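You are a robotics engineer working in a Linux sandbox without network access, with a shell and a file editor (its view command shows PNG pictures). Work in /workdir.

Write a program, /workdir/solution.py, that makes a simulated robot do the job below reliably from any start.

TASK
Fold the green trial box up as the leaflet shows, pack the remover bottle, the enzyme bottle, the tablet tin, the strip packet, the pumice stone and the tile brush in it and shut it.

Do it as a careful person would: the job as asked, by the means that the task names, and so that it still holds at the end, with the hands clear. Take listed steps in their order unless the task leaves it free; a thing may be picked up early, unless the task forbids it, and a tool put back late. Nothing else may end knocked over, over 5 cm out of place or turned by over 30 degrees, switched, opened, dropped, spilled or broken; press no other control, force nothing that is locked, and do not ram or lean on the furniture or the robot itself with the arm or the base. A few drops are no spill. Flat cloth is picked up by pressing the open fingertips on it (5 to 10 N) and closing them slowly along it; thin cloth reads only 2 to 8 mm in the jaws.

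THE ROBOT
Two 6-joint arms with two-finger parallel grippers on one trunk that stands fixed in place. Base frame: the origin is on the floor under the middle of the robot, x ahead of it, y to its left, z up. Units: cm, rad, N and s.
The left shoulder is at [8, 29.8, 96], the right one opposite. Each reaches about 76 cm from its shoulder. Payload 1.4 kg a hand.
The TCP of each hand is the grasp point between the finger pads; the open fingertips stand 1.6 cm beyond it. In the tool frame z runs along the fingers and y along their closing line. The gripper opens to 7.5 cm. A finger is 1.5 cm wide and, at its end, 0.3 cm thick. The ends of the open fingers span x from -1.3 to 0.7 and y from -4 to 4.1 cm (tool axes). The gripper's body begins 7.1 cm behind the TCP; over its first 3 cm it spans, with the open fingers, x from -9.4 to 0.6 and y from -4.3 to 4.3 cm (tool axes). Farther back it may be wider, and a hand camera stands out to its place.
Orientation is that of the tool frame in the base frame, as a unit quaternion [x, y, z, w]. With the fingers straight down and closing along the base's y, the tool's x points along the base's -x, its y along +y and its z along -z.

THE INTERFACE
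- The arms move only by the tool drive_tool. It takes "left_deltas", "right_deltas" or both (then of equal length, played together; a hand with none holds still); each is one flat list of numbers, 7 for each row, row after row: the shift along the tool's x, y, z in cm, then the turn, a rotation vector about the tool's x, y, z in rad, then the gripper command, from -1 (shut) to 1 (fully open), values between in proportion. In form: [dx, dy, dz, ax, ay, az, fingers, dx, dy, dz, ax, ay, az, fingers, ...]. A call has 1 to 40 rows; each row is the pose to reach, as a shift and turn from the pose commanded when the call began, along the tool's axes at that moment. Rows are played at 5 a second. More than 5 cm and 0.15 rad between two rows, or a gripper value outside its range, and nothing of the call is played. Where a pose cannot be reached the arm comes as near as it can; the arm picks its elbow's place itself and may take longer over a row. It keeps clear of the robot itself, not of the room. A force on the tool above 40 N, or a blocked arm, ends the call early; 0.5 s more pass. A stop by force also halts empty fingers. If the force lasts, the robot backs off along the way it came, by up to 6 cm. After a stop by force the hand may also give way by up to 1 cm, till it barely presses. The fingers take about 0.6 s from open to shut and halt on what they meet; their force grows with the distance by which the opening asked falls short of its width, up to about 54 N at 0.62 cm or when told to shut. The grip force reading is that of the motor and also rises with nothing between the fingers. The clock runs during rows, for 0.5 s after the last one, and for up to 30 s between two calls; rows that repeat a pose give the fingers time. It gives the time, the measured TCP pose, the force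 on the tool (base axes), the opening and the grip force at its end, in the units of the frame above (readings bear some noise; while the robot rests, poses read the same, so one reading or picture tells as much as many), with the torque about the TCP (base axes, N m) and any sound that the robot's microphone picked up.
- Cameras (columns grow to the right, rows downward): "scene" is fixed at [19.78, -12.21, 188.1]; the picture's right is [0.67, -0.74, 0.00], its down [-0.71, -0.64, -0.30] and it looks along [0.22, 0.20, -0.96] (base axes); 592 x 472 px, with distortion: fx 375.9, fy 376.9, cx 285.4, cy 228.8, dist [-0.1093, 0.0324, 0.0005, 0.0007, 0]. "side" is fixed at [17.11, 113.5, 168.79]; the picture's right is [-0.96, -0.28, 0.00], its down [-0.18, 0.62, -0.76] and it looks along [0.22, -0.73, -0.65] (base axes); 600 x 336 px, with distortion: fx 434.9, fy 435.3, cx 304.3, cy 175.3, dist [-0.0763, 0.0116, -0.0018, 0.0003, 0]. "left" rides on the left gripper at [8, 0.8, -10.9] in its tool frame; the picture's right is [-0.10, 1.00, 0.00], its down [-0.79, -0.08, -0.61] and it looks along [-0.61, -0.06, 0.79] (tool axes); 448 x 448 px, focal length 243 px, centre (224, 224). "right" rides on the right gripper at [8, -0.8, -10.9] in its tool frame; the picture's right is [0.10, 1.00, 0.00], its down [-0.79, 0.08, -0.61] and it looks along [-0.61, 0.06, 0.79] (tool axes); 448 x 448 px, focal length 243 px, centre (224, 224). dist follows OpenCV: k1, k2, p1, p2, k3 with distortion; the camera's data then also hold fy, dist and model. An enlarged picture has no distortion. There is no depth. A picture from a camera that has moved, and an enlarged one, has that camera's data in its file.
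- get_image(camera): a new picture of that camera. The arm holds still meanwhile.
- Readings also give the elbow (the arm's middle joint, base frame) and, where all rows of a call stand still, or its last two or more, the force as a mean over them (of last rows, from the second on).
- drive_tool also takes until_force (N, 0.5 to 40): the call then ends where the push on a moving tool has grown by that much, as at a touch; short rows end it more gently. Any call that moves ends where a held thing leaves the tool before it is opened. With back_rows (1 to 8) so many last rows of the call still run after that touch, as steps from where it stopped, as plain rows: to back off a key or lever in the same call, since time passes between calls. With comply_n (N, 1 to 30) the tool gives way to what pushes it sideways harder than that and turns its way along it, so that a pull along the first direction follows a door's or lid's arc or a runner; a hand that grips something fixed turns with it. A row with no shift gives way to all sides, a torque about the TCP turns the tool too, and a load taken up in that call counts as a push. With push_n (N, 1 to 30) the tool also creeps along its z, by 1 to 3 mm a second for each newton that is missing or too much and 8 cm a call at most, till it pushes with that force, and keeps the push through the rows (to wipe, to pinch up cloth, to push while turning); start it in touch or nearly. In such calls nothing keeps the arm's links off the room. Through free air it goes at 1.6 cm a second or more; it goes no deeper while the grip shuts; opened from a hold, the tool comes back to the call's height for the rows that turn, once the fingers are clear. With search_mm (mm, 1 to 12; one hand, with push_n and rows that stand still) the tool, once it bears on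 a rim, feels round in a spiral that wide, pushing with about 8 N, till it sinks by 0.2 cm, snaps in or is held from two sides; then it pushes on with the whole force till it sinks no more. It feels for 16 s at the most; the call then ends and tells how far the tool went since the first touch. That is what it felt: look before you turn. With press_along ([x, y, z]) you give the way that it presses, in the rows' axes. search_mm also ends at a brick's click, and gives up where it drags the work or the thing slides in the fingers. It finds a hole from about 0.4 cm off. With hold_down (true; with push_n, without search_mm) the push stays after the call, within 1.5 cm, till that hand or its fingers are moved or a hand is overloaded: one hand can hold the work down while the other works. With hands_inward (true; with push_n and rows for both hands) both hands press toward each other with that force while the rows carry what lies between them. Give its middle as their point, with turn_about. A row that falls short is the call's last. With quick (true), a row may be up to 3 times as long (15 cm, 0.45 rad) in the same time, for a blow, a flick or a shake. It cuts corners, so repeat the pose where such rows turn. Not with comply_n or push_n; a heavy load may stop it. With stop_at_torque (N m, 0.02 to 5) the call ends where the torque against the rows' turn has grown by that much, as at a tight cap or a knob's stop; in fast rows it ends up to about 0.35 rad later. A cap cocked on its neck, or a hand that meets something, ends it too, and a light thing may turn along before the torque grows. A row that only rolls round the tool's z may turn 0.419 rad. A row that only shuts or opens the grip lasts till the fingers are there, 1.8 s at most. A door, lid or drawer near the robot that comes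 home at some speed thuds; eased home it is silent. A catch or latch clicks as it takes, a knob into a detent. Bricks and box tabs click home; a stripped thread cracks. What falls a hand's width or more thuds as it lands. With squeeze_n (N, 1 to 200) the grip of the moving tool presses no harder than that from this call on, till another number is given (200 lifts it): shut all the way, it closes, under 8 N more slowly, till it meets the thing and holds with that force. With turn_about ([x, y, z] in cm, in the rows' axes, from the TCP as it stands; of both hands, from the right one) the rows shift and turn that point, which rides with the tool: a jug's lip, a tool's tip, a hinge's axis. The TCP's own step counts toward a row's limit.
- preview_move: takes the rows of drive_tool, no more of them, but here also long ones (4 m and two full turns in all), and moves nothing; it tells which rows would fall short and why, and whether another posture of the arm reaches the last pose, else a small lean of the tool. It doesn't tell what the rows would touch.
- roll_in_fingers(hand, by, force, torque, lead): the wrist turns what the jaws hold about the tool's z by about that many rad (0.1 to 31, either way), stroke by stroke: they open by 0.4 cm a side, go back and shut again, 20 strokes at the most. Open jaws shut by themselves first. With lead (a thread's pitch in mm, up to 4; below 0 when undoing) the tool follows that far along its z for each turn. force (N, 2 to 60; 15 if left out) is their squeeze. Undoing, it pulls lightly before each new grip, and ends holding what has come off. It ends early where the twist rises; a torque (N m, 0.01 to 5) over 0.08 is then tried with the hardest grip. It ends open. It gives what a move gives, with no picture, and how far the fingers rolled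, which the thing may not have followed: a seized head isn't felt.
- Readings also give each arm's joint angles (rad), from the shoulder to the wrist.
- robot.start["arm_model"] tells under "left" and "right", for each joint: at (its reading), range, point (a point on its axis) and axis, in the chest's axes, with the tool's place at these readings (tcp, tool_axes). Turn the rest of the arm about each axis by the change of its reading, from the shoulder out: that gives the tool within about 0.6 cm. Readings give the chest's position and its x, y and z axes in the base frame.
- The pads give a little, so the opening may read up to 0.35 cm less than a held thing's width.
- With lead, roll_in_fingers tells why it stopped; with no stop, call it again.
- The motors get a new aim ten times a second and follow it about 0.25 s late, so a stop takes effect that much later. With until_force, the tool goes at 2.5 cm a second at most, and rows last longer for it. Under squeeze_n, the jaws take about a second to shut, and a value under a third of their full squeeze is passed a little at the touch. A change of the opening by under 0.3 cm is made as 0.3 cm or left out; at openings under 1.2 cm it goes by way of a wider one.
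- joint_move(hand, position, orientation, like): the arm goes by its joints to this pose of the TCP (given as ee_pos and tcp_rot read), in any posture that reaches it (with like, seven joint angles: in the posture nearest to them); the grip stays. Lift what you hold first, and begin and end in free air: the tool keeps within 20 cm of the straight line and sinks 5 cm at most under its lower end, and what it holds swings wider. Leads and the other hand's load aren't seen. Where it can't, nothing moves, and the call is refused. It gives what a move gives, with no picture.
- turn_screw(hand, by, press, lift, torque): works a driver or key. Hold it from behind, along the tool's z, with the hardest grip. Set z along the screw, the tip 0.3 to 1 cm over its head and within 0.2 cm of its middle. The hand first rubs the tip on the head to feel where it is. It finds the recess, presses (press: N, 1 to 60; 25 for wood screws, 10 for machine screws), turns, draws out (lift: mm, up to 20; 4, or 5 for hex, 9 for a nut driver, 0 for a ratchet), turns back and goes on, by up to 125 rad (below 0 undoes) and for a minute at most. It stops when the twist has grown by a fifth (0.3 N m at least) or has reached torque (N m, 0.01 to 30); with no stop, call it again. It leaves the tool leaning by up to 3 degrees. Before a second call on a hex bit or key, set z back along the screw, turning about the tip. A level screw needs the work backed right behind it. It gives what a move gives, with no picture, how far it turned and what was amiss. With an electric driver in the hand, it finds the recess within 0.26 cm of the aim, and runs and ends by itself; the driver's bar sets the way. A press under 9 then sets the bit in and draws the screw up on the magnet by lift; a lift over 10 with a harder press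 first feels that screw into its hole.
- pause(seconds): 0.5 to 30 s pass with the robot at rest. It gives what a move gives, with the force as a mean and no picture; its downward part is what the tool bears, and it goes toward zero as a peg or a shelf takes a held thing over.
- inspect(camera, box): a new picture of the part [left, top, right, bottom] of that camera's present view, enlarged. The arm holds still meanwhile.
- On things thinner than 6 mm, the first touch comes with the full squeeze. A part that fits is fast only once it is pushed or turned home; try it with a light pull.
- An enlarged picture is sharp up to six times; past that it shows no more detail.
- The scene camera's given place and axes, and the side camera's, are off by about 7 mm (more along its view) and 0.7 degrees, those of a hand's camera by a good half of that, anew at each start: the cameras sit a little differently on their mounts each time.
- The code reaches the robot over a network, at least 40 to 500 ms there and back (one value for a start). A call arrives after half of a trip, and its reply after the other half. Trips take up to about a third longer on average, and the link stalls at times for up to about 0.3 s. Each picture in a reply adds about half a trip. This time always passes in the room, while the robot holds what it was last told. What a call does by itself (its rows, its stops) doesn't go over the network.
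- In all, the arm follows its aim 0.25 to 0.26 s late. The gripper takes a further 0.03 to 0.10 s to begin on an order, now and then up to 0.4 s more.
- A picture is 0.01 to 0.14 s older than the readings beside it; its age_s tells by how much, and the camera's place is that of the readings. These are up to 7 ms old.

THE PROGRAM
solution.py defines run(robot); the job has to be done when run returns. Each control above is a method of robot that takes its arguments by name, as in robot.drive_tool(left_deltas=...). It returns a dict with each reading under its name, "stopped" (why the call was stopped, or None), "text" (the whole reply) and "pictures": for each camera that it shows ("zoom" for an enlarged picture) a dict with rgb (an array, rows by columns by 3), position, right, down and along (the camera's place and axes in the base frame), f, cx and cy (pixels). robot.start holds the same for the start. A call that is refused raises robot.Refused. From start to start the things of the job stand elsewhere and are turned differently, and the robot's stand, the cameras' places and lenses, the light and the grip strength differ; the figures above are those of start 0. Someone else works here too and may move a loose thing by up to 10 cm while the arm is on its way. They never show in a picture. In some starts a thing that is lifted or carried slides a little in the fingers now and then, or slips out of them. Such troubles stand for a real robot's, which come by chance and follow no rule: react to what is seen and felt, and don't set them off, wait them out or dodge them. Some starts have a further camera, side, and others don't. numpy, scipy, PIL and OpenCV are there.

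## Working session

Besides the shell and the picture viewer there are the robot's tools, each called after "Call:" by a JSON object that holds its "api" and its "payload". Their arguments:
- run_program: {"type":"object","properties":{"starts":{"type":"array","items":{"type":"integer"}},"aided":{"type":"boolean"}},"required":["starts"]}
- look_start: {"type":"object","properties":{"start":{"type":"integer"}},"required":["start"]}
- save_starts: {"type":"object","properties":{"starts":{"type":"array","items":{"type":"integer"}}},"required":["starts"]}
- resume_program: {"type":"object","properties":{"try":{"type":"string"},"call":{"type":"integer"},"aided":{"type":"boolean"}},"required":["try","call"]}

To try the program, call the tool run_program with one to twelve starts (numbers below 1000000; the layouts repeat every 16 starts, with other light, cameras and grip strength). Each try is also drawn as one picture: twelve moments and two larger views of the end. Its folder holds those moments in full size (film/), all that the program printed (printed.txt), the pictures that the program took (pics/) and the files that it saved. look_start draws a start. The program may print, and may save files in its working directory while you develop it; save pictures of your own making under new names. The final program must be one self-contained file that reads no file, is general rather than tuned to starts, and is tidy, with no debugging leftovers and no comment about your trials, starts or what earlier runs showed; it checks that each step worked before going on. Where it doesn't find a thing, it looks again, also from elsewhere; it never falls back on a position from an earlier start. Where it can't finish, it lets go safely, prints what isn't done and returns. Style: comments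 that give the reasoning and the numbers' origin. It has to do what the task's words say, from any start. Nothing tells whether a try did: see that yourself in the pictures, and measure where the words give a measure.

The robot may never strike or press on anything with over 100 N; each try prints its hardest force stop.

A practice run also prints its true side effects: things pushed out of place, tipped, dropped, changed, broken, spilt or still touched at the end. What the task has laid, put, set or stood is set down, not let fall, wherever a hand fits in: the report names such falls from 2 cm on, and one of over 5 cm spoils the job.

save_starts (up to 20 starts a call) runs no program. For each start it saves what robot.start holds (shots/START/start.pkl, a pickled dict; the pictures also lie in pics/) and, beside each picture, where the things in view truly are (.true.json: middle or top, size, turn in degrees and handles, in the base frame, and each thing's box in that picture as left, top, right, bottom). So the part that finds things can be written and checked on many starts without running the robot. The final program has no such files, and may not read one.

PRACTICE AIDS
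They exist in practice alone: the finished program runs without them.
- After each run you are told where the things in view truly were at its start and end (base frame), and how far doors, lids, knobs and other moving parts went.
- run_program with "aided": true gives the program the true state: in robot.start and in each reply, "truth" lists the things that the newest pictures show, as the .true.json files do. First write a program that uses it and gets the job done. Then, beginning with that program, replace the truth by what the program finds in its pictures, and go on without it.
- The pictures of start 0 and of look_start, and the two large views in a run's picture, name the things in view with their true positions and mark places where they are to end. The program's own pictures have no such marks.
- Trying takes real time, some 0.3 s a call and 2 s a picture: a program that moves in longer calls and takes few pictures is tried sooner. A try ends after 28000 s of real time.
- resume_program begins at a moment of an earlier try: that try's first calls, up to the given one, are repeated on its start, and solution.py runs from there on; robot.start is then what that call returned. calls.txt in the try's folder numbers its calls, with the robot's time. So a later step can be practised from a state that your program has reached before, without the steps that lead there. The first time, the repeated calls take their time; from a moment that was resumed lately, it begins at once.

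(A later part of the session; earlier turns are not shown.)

```bash
cd /workdir; for r in $(ls -d runs/* | tail -12); do echo "== $r"; cut -c1-200 $r/log.txt | grep -v CHECKP; done
```

```text
== runs/043_start0
began 09:23:10
camera 220 0.28 [-1.77 -1.08 -0.58]
camera 157 0.22 [-2.06  0.37 -0.25]
blank 0.9 [38.83  8.86 74.  ] -27.4 leaflet 0.86 [66.5 14.5 74. ] edge 22.5
[] [5]  box [41.0, 8.8, 74.1] -27.0 t0
CAL left 12 0.85 [ 0.    0.02 -0.01 -0.04  0.01 -0.08 -0.   -0.02 -0.   -3.38 -0.44 -0.37  0.06 -0.14  0.31 -0.01  0.    0.  ]
CAL right 12 0.67 [ 0.02  0.03  0.   -0.    0.05 -0.01  0.01 -0.03  0.   -1.91  0.34 -0.42 -0.17  0.39 -0.45 -0.01  0.01  0.  ]
took 205 s calls,real,robot: {'drive_tool': [27.0, 147.0, 127.0], 't': 131.0, 'get_image': [25.0, 45.0, 0.0], 'inspect': [3.0, 7.0, 0.0]}
== runs/043_start1
began 09:23:12
camera 179 0.35 [ 0.01  0.95 -0.61]
camera 193 0.33 [ 0.57  1.06 -1.91]
blank 0.74 [39.18  5.7  74.  ] 35.7 leaflet 0.89 [68.  9. 74.] edge 21.0
[] [5]  box [38.1, 4.5, 74.1] 36.0 t0
CAL left 12 0.66 [-0.    0.    0.02 -0.02 -0.04 -0.05  0.   -0.02  0.    1.44  1.48 -0.24 -0.21 -0.5   0.17 -0.   -0.    0.  ]
CAL right 12 0.79 [-0.01  0.02  0.   -0.01 -0.03 -0.03 -0.   -0.02 -0.    0.91  1.14 -0.08  0.12  0.18 -0.37  0.    0.    0.  ]
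took 192 s calls,real,robot: {'drive_tool': [27.0, 141.0, 112.0], 't': 116.0, 'get_image': [25.0, 40.0, 0.0], 'inspect': [3.0, 6.0, 0.0]}
== runs/043_start11
began 09:22:25
camera 225 0.31 [0.81 0.95 0.35]
camera 214 0.24 [-1.81  1.93 -0.97]
blank 0.9 [51.34  5.26 74.  ] 22.2 leaflet 0.91 [74. 12. 74.] edge 28.5
[] [5]  box [52.8, 3.5, 74.1] 22.0 t0
CAL left 12 0.84 [ 0.    0.03 -0.02  0.03 -0.01  0.04 -0.   -0.02 -0.   -0.7   2.1  -0.46 -0.01 -0.01 -0.09  0.   -0.   -0.  ]
shot refused None
CAL right 11 1.87 [ 0.01  0.08 -0.03  0.09  0.    0.06  0.02 -0.04  0.    0.81  0.86  0.08  0.49  0.07 -1.39 -0.   -0.   -0.  ]
took 208 s calls,real,robot: {'drive_tool': [27.0, 150.0, 118.0], 't': 122.0, 'get_image': [25.0, 47.0, 0.0], 'inspect': [3.0, 6.0, 0.0]}
== runs/043_start12
began 09:23:16
camera 209 0.33 [ 2.13 -1.14 -0.89]
camera 219 0.23 [ 1.46 -1.73 -0.95]
blank 0.85 [ 47.49 -11.02  74.  ] 29.8 leaflet 0.89 [ 68.5 -22.5  74. ] edge 26.0
[] [5]  box [46.5, -9.5, 74.1] 30.0 t0
CAL left 12 0.61 [ 0.01  0.02 -0.   -0.01 -0.    0.02 -0.   -0.03 -0.    1.33 -1.03 -0.49  0.35 -0.01 -0.82  0.01 -0.   -0.  ]
CAL right 12 1.57 [-0.01  0.07 -0.05  0.08  0.   -0.05  0.01 -0.05 -0.    1.37 -0.84 -1.2   0.29  0.27 -0.09 -0.01 -0.   -0.  ]
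took 198 s calls,real,robot: {'drive_tool': [27.0, 141.0, 119.0], 't': 123.0, 'get_image': [25.0, 46.0, 0.0], 'inspect': [3.0, 6.0, 0.0]}
== runs/043_start13
began 09:21:33
camera 222 0.29 [-0.39 -0.63 -0.5 ]
camera 215 0.35 [ 0.87  2.26 -0.5 ]
blank 0.84 [41.38  4.36 74.  ] -31.9 leaflet 0.82 [67.5 12.  74. ] edge 20.0
[] [5]  box [40.9, 2.8, 74.1] -32.0 t0
CAL left 12 0.66 [-0.01  0.02 -0.01  0.02 -0.01 -0.01  0.   -0.02  0.    0.63  1.14 -0.41  0.39  0.34 -0.81 -0.01 -0.   -0.  ]
CAL right 12 0.81 [ 0.01  0.04  0.   -0.03 -0.    0.01  0.01 -0.03  0.    0.27  1.21 -0.27 -0.55  0.1  -0.39  0.01 -0.   -0.  ]
took 221 s calls,real,robot: {'drive_tool': [27.0, 167.0, 113.0], 't': 119.0, 'get_image': [25.0, 44.0, 0.0], 'inspect': [3.0, 5.0, 0.0]}
== runs/043_start15
began 09:21:35
camera 191 0.34 [-1.67 -0.11  0.57]
camera 136 0.3 [-2.27  0.76  0.41]
blank 0.87 [44.17 -6.12 74.  ] 35.6 leaflet 0.86 [ 67.5 -10.   74. ] edge 28.0
[] [5]  box [46.2, -7.6, 74.1] 36.0 t0
CAL left 12 0.69 [ 0.01  0.02 -0.01  0.06  0.02  0.08 -0.   -0.03 -0.   -0.84  1.88 -0.91  0.54  0.45 -0.13 -0.   -0.01 -0.01]
shot refused (np.int64(44), np.float64(0.8181818181818182))
CAL right 11 0.82 [ 0.01  0.03 -0.01 -0.    0.04 -0.04  0.01 -0.03  0.   -1.92  1.8  -0.63  0.22  0.13 -0.27 -0.   -0.   -0.  ]
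took 239 s calls,real,robot: {'drive_tool': [28.0, 181.0, 128.0], 't': 133.0, 'get_image': [25.0, 47.0, 0.0], 'inspect': [3.0, 5.0, 0.0]}
== runs/043_start2
began 09:22:20
camera 183 0.37 [-0.31 -1.03 -0.15]
camera 82 0.32 [ 0.35 -0.24  1.14]
blank 0.69 [29.95 -0.95 74.  ] 11.6 leaflet 0.87 [62.5  9.5 74. ] edge 15.5
[] [5]  box [29.5, -1.6, 74.1] 12.0 t0
shot refused (np.int64(62), np.float64(0.8225806451612904))
CAL left 11 0.58 [ 0.01  0.03  0.02  0.01 -0.01  0.06 -0.   -0.03 -0.    1.86  1.08 -0.23 -0.15  0.16 -0.07 -0.    0.   -0.  ]
shot refused (np.int64(16), np.float64(0.9375))
CAL right 11 0.83 [ 0.01  0.02  0.01  0.    0.02  0.05  0.   -0.03  0.    0.91  0.59 -0.34  0.23  0.13 -0.41 -0.    0.01  0.01]
took 226 s calls,real,robot: {'drive_tool': [27.0, 161.0, 136.0], 't': 142.0, 'get_image': [25.0, 52.0, 0.0], 'inspect': [3.0, 8.0, 0.0]}
== runs/043_start3
began 09:23:12
camera 167 0.36 [ 0.4  -0.2   1.11]
camera 70 0.3 [-0.36 -0.53 -2.41]
blank 0.79 [35.13 -5.89 74.  ] 27.7 leaflet 0.89 [61.  9. 74.] edge 19.0
[] [5]  box [34.7, -4.8, 74.1] 27.0 t0
CAL left 12 1.06 [-0.    0.01  0.02  0.1  -0.01  0.01  0.01 -0.02  0.    3.11 -1.04 -0.57 -0.07  0.35  0.14 -0.   -0.   -0.  ]
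shot refused (np.int64(47), np.float64(0.7872340425531915))
CAL right 11 0.86 [ 0.01  0.02 -0.01 -0.03  0.01  0.03  0.   -0.01  0.   -0.29 -1.36 -0.08  0.27  0.37 -0.5  -0.01  0.    0.  ]
took 194 s calls,real,robot: {'drive_tool': [28.0, 145.0, 112.0], 't': 118.0, 'get_image': [25.0, 38.0, 0.0], 'inspect': [3.0, 6.0, 0.0]}
== runs/043_start4
began 09:22:22
camera 206 0.43 [-1.5  -0.36  0.55]
camera 111 0.13 [ 0.81 -1.24 -1.61]
blank 0.82 [28.5   8.96 74.  ] -2.3 leaflet 0.88 [55.5  8.5 74. ] edge 14.0
[] [5]  box [29.5, 9.7, 74.1] -3.0 t0
CAL left 12 0.76 [ 0.01  0.02  0.02 -0.    0.06 -0.04 -0.01 -0.03 -0.   -0.5  -1.29 -0.15  0.56  0.27 -0.02 -0.    0.    0.  ]
shot refused (np.int64(90), np.float64(0.8333333333333334))
shot refused (np.int64(169), np.float64(0.8284023668639053))
CAL right 10 0.68 [ 0.    0.03 -0.01  0.06 -0.01 -0.03  0.01 -0.02  0.    0.27 -1.   -0.69 -0.55  0.41  0.69  0.    0.   -0.  ]
took 207 s calls,real,robot: {'drive_tool': [27.0, 148.0, 120.0], 't': 124.0, 'get_image': [25.0, 46.0, 0.0], 'inspect': [3.0, 8.0, 0.0]}
== runs/043_start5
began 09:21:35
camera 223 0.29 [-0.55 -0.15 -1.48]
camera 215 0.28 [-1.88 -0.56 -0.81]
blank 0.91 [44.27  9.73 74.  ] -12.3 leaflet 0.89 [72.5 19.  74. ] edge 24.0
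[] [5]  box [45.1, 10.2, 74.1] -12.0 t0
CAL left 12 3.16 [ 0.01 -0.07  0.08 -0.09  0.01 -0.05  0.01  0.03 -0.   -0.85 -0.35  0.91  0.18  0.72  0.76 -0.   -0.01 -0.01]
CAL right 12 0.89 [-0.    0.03 -0.01 -0.02  0.   -0.06  0.01 -0.01 -0.   -1.68 -0.08  0.06 -0.76  0.13  1.08 -0.    0.   -0.  ]
took 222 s calls,real,robot: {'drive_tool': [27.0, 165.0, 116.0], 't': 120.0, 'get_image': [25.0, 47.0, 0.0], 'inspect': [3.0, 5.0, 0.0]}
== runs/043_start6
began 09:21:35
camera 165 0.29 [ 0.46 -1.21 -1.32]
camera 107 0.27 [ 1.4   2.2  -0.17]
blank 0.8 [30.75 -1.05 74.  ] 14.7 leaflet 0.87 [53.5  5.5 74. ] edge 16.0
[] [5]  box [29.6, -2.5, 74.1] 15.0 t0
CAL left 12 0.62 [ 0.01  0.01  0.03  0.03 -0.03  0.05 -0.   -0.02 -0.    2.88  2.28 -0.16 -0.01 -0.13 -0.49  0.    0.01  0.  ]
shot refused (np.int64(29), np.float64(0.9310344827586207))
CAL right 11 0.76 [ 0.    0.02 -0.01  0.    0.03 -0.03  0.01 -0.02  0.    1.02  1.86 -0.55  0.13 -0.05 -0.13 -0.    0.01  0.  ]
took 219 s calls,real,robot: {'drive_tool': [27.0, 164.0, 110.0], 't': 117.0, 'get_image': [25.0, 47.0, 0.0], 'inspect': [3.0, 4.0, 0.0]}
== runs/043_start8
began 09:22:20
camera 223 0.27 [ 0.72 -1.02 -0.14]
camera 117 0.28 [-0.77  0.37 -0.81]
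blank 0.84 [43.43  7.03 74.  ] 26.3 leaflet 0.78 [64. -4. 74.] edge 25.0
[] [5]  box [43.6, 6.9, 74.1] 26.0 t0
CAL left 12 0.69 [-0.    0.02 -0.    0.02  0.03 -0.   -0.   -0.02  0.    0.28 -0.48 -0.33  0.8  -0.1  -0.77  0.   -0.   -0.  ]
CAL right 12 1.04 [ 0.02  0.04 -0.02  0.05  0.03 -0.08  0.01 -0.03  0.    0.88  0.01 -1.01 -0.29  0.01  0.53 -0.01  0.   -0.  ]
took 198 s calls,real,robot: {'drive_tool': [27.0, 146.0, 108.0], 't': 114.0, 'get_image': [25.0, 41.0, 0.0], 'inspect': [3.0, 6.0, 0.0]}
```

```bash
cd /workdir && ls -la && wc -l *.py
```

```text
total 192
drwxr-xr-x  9 agent agent  4096 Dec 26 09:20 .
drwxr-xr-x 22 root  root   4096 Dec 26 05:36 ..
drwxr-xr-x  2 agent agent  4096 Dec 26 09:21 __pycache__
-rw-r--r--  1 agent agent  2257 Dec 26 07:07 an.py
-rw-r--r--  1 agent agent  2013 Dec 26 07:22 body.py
-rw-r--r--  1 agent agent  1193 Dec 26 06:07 cal.py
-rw-r--r--  1 agent agent  1996 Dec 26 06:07 cal2.py
-rw-r--r--  1 agent agent  2119 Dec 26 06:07 cal3.py
-rw-r--r--  1 agent agent  7769 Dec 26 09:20 calib.py
-rw-r--r--  1 agent agent  4363 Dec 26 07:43 core.py
-rw-r--r--  1 agent agent  6069 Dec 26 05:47 dev.py
-rw-r--r--  1 agent agent  6821 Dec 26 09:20 devh.py
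-rw-r--r--  1 agent agent  1324 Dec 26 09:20 dry.py
-rw-r--r--  1 agent agent 14188 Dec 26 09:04 fold.py
-rw-r--r--  1 agent agent   631 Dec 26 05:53 fr.py
-rw-r--r--  1 agent agent   789 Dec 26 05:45 geo.py
-rw-r--r--  1 agent agent  1989 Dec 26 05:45 kin.py
-rw-r--r--  1 agent agent   770 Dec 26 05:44 mont.py
-rw-r--r--  1 agent agent   991 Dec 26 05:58 ol.py
drwxr-xr-x  2 agent agent  4096 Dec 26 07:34 old
drwxr-xr-x  2 agent agent  4096 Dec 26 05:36 pics
-rw-r--r--  1 agent agent   757 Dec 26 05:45 rect.py
-rw-r--r--  1 agent agent 18294 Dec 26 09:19 rig.py
drwxr-xr-x 56 agent agent  4096 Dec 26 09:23 runs
drwxr-xr-x 18 agent agent  4096 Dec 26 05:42 shots
-rwxr-xr-x  1 agent agent   283 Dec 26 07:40 show.sh
-rw-r--r--  1 agent agent   450 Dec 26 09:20 solution.py
-rw-r--r--  1 agent agent   530 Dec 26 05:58 st.py
drwxr-xr-x  3 agent agent  4096 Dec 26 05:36 start0
-rw-r--r--  1 agent agent   917 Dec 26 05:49 top.py
-rw-r--r--  1 agent agent   710 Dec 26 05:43 tr.py
drwxr-xr-x  2 agent agent  4096 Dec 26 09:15 v
-rw-r--r--  1 agent agent  8261 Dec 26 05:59 vis.py
   34 an.py
   37 body.py
   22 cal.py
   39 cal2.py
   36 cal3.py
  159 calib.py
  125 core.py
  103 dev.py
  103 devh.py
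   21 dry.py
  280 fold.py
   11 fr.py
   15 geo.py
   43 kin.py
   13 mont.py
   20 ol.py
   14 rect.py
  404 rig.py
   11 solution.py
   10 st.py
   17 top.py
   19 tr.py
  176 vis.py
 1712 total
```

```bash
cd /workdir && cat core.py vis.py
```

```text
from collections import namedtuple
from itertools import product

import cv2
import numpy as np
from scipy.optimize import least_squares
from scipy.spatial import cKDTree
from scipy.spatial.distance import cdist
from scipy.spatial.transform import Rotation

HANDS = ("left", "right")
TABLE = 74.0
U, V, UP = np.eye(3)
rad = np.radians


LOG = [lambda *a: None]


def log(*a):
    LOG[0](*a)


class Trouble(Exception):
    """A step could not be done."""


def unit(v):
    v = np.array(v, float)
    return v / np.linalg.norm(v)


def wrap(angle):
    return (angle + np.pi) % (2 * np.pi) - np.pi


def turn(axis, angle):
    """Rotation matrix about a unit axis (angle in rad)."""
    return rotmat(np.multiply(axis, angle))


def rotvec(R):
    return cv2.Rodrigues(np.ascontiguousarray(R))[0].ravel()


def rotmat(v):
    return cv2.Rodrigues(np.array(v, float))[0]


def cross(a, b):
    return a[..., [1, 2, 0]] * b[..., [2, 0, 1]] - a[..., [2, 0, 1]] * b[..., [1, 2, 0]]


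def frame(z, y):
    """Tool orientation with the fingers along z, closing as nearly as possible along y."""
    z = unit(z)
    y = np.array(y, float)
    y = unit(y - z * (y @ z))
    return np.column_stack([cross(y, z), y, z])


JOINTS = [0, 1, 3, 4, 5, 6]
STIFFNESS = np.array([80, 80, 80, 10, 10, 10.0])
UPRIGHT = np.array([0, 0, 1, 1, 1, 0]) * np.pi / 2
TIP = 1.3


class Arm:
    def __init__(self, model, chest):
        self.at = np.array(model["at"])[JOINTS]
        self.limits = np.array(model["range"])[JOINTS]
        self.points = np.array(model["point"])[JOINTS] + chest
        self.axes = np.array([unit(model["axis"][j]) for j in JOINTS])
        self.tcp = np.array(model["tcp"]) + chest
        self.tool = Rotation.from_matrix(np.array(model["tool_axes"]).T).as_matrix()
        p, self.down, points, axes = self.chain(UPRIGHT)
        self.senses = np.sign((axes * [UP, V, V, V, U, UP]).sum(1))
        wrist = np.r_[points[5][:2], points[4][2]]
        self.wrist = self.down.T @ (wrist - p)
        self.links = np.diff([complex(x, z) for x, _, z in (*points[:4], wrist)])

    def chain(self, q):
        R, t, points, axes = np.eye(3), np.zeros(3), [], []
        for point, axis, angle in zip(self.points, self.axes, q - self.at):
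            points.append(R @ point + t)
            axes.append(R @ axis)
            r = turn(axis, angle)
            t, R = t + R @ (point - r @ point), R @ r
        return R @ self.tcp + t, R @ self.tool, np.array(points), np.array(axes)

    def inverse(self, p, R):
        """Joint angles for a pose, elbow up (None: too far)."""
        x, y, z = p + R @ self.wrist - self.points[0]
        yaw = np.arctan2(y, x)
        M = turn(UP, -yaw) @ R @ self.down.T
        pitch, roll, spin = np.arctan2(M[0, 2], M[2, 2]), -np.arcsin(np.clip(M[1, 2], -1, 1)), np.arctan2(M[1, 0], M[1, 1])
        shoulder, upper, fore, last = self.links
        span = complex(np.hypot(x, y), z) - shoulder - last * np.exp(-1j * pitch)
        bend = (abs(span) ** 2 - abs(upper) ** 2 - abs(fore) ** 2) / (2 * abs(upper) * abs(fore))
        if abs(bend) > 1:
            return None
        elbow = np.angle(fore / upper) + np.arccos(bend)
        lift = np.angle((upper + fore * np.exp(-1j * elbow)) / span)
        return wrap(UPRIGHT + self.senses * [yaw, lift, elbow, pitch - lift - elbow, roll, spin])


HAND_SPHERES = np.array([(*p, 2.2) for p in np.linspace((8.85, 0, -12), (1.06, 0, -10.5), 4)]
                        + [(x, y, -6.3, 1.85) for x in (-8.85, -4.5, -0.2) for y in (-5.3, 0, 5.3)]
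                        + [(-4.4, 0, z, 3.95) for z in (-11, -14, -17)])
FINGER_SPHERES = np.array([(-0.1, 0.15, 0.7, 0.7), (-0.4, 0.4, -1, 1), (-0.5, 0.9, -3, 1.2), (-3.3, 0.7, -3, 1.2)])
PLATE = np.array([-20, -42.1, 79.8]), np.array([15.7, 42.1, 85.0])


def spheres(chain, width):
    p, R, points, _ = chain
    fingers = FINGER_SPHERES + [0, width / 2, 0, 0]
    hand = np.vstack([fingers, fingers * [1, -1, 1, 1], HAND_SPHERES])
    t = np.linspace(0, 1, 7)[:, None]
    centres = np.vstack([hand[:, :3] @ R.T + p, points[4] + t[::3] * (points[3] - points[4]), points[3] + t * (points[2] - points[3])])
    return centres, np.r_[hand[:, 3], [3.95] * 3, [5.55] * 7]


def plate_gap(centres, radii):
    d = np.maximum(PLATE[0] - centres, centres - PLATE[1])
    return (np.linalg.norm(np.maximum(d, 0), axis=1) - radii).min()
from core import *

CARD = 0.25


def mirrored(points):
    return [(-u, v) for u, v in points[::-1]]


def symmetric(half):
    return half + mirrored(half)


def _panels():
    P = {"base": (None, (0, 0), (1, 0), symmetric([(10.15, -9.15), (10.15, 9.15)])),
         "front": ("base", (0, -9.15), (-1, 0), symmetric([(10.2, -14.4), (10.2, -9.15)])),
         "top": ("front", (0, -14.48), (-1, 0), symmetric([(9.72, -15.17), (9.75, -14.4)])),
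         "inner": ("top", (0, -15.17), (-1, 0), symmetric([(7.1, -20.32), (9.42, -20.02), (9.72, -15.17)])),
         "back": ("base", (0, 9.15), (1, 0), symmetric([(10.1, 9.15), (10.1, 14.4)])),
         "lid": ("back", (0, 14.45), (1, 0), symmetric([(9.68, 14.4), (9.68, 31.72)])),
         "flap": ("lid", (0, 31.74), (1, 0), symmetric([(9.08, 31.72), (7.89, 36.12)]))}
    side = [(10.15, -8.75), (15.3, -8.75), (15.3, 8.75), (10.15, 8.75)]
    ear = [(10.45, 8.75), (15.1, 8.75), (15.1, 12.75), (14.13, 14.65), (10.45, 14.65)]
    wing = [(9.68, 15.1), (10.5, 15.28), (11.38, 15.83), (12.3, 16.83), (13.18, 18.15), (14.06, 20.0),
            (14.06, 29.26), (9.68, 31.06)]
    for name, s in (("far", 1), ("near", -1)):
        flip = (lambda points: points) if s > 0 else mirrored
        P[name] = ("base", (s * 10.15, 0), (0, -s), flip(side))
        P[name + " back ear"] = (name, (0, 8.8), (1, 0), flip(ear))
        P[name + " front ear"] = (name, (0, -8.8), (-1, 0), flip([(u, -v) for u, v in ear[::-1]]))
        P[name + " wing"] = ("lid", (s * 9.69, 0), (0, -s), flip(wing))
    return P


PANELS = _panels()


def panel_poses(angles):
    """Each panel's (R, t) from the flat blank's mid-plane to the box frame; angles in degrees."""
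    poses = {}
    for name, (parent, pivot, axis, _) in PANELS.items():
        if parent is None:
            poses[name] = np.eye(3), np.array([0, 0, CARD / 2])
            continue
        R, t = poses[parent]
        a = angles.get(name, 0.0)
        if a:
            r, c = turn((*axis, 0), np.radians(a)), np.array([*pivot, 0.0])
            R, t = R @ r, t + R @ (c - r @ c)
        poses[name] = R, t
    return poses


def _rim(spacing=0.8):
    names, points, tangents = [], [], []
    for k, (name, (_, _, _, outline)) in enumerate(PANELS.items()):
        V = np.array(outline, float)
        for a, b in zip(V, np.roll(V, -1, 0)):
            n = max(1, int(round(np.linalg.norm(b - a) / spacing)))
            for t in (np.arange(n) + 0.5) / n:
                names.append(k), points.append([*(a + t * (b - a)), 0]), tangents.append([*unit(b - a), 0])
    return np.array(names), np.array(points), np.array(tangents)


RIM_PANEL, RIM_POINT, RIM_TANGENT = _rim()
CORNERS = [np.array([(u, v, z) for u, v in p[3] for z in (-CARD / 2, CARD / 2)]) for p in PANELS.values()]


class View:
    def __init__(self, pic):
        self.rgb = pic["rgb"]
        self.p = np.array(pic["position"], float)
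        self.R = Rotation.from_matrix(np.column_stack([pic["right"], pic["down"], pic["along"]])).as_matrix()
        self.f = np.array([pic["f"], pic.get("fy", pic["f"])], float)
        self.c = np.array([pic["cx"], pic["cy"]], float) - 0.5
        self.dist = np.array(pic["dist"], float) if pic.get("dist") is not None else None
        smooth = cv2.GaussianBlur(self.rgb.astype(np.float32), (0, 0), 0.8)
        r, g, b = smooth[..., 0], smooth[..., 1], smooth[..., 2]
        self.green = (g - r) / (g + r + 8)
        self.light = (r + g + b) / 3

    def lens(self, C):
        z = np.maximum(C[..., 2:], 0.5)
        xy = C[..., :2] / z
        if self.dist is not None:
            k1, k2, p1, p2, _ = self.dist
            x, y = xy[..., 0], xy[..., 1]
            r = np.minimum(x * x + y * y, 2.0)
            f = 1 + k1 * r + k2 * r * r
            xy = np.stack([x * f + 2 * p1 * x * y + p2 * (r + 2 * x * x), y * f + p1 * (r + 2 * y * y) + 2 * p2 * x * y], -1)
        return xy * self.f + self.c

    def project(self, X):
        return self.lens((np.asarray(X, float) - self.p) @ self.R)


def sample(image, px):
    px = px.astype(np.float32)
    return cv2.remap(image, px[..., 0], px[..., 1], cv2.INTER_LINEAR, borderMode=cv2.BORDER_CONSTANT, borderValue=float("nan"))


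def silhouette(view, R, t, poses, scale=1.0):
    """Mask of the box whose frame lies at (R, t) in the camera's frame."""
    mask = np.zeros((int(view.rgb.shape[0] * scale), int(view.rgb.shape[1] * scale)), np.uint8)
    for corners, (Rp, tp) in zip(CORNERS, poses.values()):
        px = (view.lens((corners @ Rp.T + tp) @ R.T + t) + 0.5) * scale - 0.5
        cv2.fillConvexPoly(mask, cv2.convexHull(np.round(np.clip(px, -3e4, 3e4) * 8).astype(np.int32)), 1, shift=3)
    return mask


def rim_points(poses, flat, panel):
    Rs = np.array([p[0] for p in poses.values()])[panel]
    ts = np.array([p[1] for p in poses.values()])[panel]
    return np.einsum("nij,nj->ni", Rs, flat) + ts


def outline(view, R, t, poses):
    """Points on the box's outline in this view: flat coordinates, panel, pixel, outward normal."""
    mask = silhouette(view, R, t, poses)
    flat = np.vstack([RIM_POINT + [0, 0, z] for z in (-CARD / 2, CARD / 2)])
    panel, tangent = np.tile(RIM_PANEL, 2), np.vstack([RIM_TANGENT] * 2)
    C = rim_points(poses, flat, panel) @ R.T + t
    px = view.lens(C)
    d = view.lens(rim_points(poses, flat + 0.1 * tangent, panel) @ R.T + t) - px
    n = np.stack([d[:, 1], -d[:, 0]], 1) / (np.linalg.norm(d, axis=1)[:, None] + 1e-9)
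    inward = view.lens(rim_points(poses, flat + 0.1 * cross(UP[None], tangent), panel) @ R.T + t) - px
    n *= np.where((inward * n).sum(1) > 0, -1, 1)[:, None]
    half = len(RIM_POINT)
    ahead = ((px[:half] - px[half:]) * n[:half]).sum(1) > 0
    keep = np.r_[ahead, ~ahead] & (C[:, 2] > 3)
    H, W = mask.shape
    for gap in (2.0, 2.0 + 0.5 * view.f[0] / np.maximum(C[:, 2:], 3)):
        o = np.round(px + gap * n).astype(int)
        keep &= (o[:, 0] >= 0) & (o[:, 0] < W) & (o[:, 1] >= 0) & (o[:, 1] < H)
        keep &= mask[np.clip(o[:, 1], 0, H - 1), np.clip(o[:, 0], 0, W - 1)] == 0
    return flat[keep], panel[keep], px[keep], n[keep]


def find_edges(view, px, n, span):
    """How far along each normal the card really ends against a lighter, not green ground (nan: not seen)."""
    s = np.arange(-span - 4, span + 4.01, 0.5)
    at = px[:, None] + s[None, :, None] * n[:, None]
    g, light = sample(view.green, at), sample(view.light, at)
    k = np.arange(6, len(s) - 6)
    inside, outside = (g[:, k - 6] + g[:, k - 4]) / 2, (g[:, k + 6] + g[:, k + 4]) / 2
    with np.errstate(invalid="ignore"):
        good = (inside > 0.07) & (outside < 0.04) & (light[:, k + 6] > 0.95 * light[:, k - 6])
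        score = np.where(good, np.nan_to_num(g[:, k - 2] - g[:, k + 2]), 0) * np.exp(-0.5 * (s[k] / span) ** 2)
    best = score.argmax(1)
    rows = np.arange(len(px))
    j = k[best]
    level = (inside[rows, best] + outside[rows, best]) / 2
    window = g[rows[:, None], j[:, None] + np.arange(-4, 5)]
    rise = np.clip((window - level[:, None]) / (inside[rows, best] - outside[rows, best] + 1e-6)[:, None], -0.5, 0.5)
    return np.where(score[rows, best] > 0.03, s[j] + 0.5 * rise.sum(1), np.nan)


def pnp(view, R, t, angles={}, spans=(30, 30, 20, 12, 8, 5, 3, 3), prior=1.0):
    poses = panel_poses(angles)
    R0, t0 = R, t
    for span in spans:
        flat, panel, px, n = outline(view, R, t, poses)
        if len(px) < 10: return None
        off = find_edges(view, px, n, span)
        ok = np.isfinite(off)
        if ok.sum() < 10: return None
        X = rim_points(poses, flat[ok], panel[ok]); n = n[ok]; goal = px[ok] + off[ok, None] * n
        for it in range(3):
            C = X @ R.T + t
            f = lambda x: ((view.lens(C @ rotmat(x[:3]).T + x[3:]) - goal) * n).sum(1)
            r = f(np.zeros(6)); J = np.stack([(f(np.eye(6)[i] * 1e-4) - r) / 1e-4 for i in range(6)], 1)
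            w = 1 / (1 + (r / (span / 4)) ** 2)
            H = J.T @ (J * w[:, None])
            x = -np.linalg.solve(H + np.diag([1e3] * 3 + [span / 3.] * 3) * prior, J.T @ (w * r))
            R, t = rotmat(x[:3]) @ R, rotmat(x[:3]) @ t + x[3:]
    return dict(R=R, t=t, rms=np.sqrt(np.average(r * r, weights=w)), n=ok.sum(), H=H, X=X, goal=goal, nrm=n, inl=(np.abs(r) < 1.2).mean())
```

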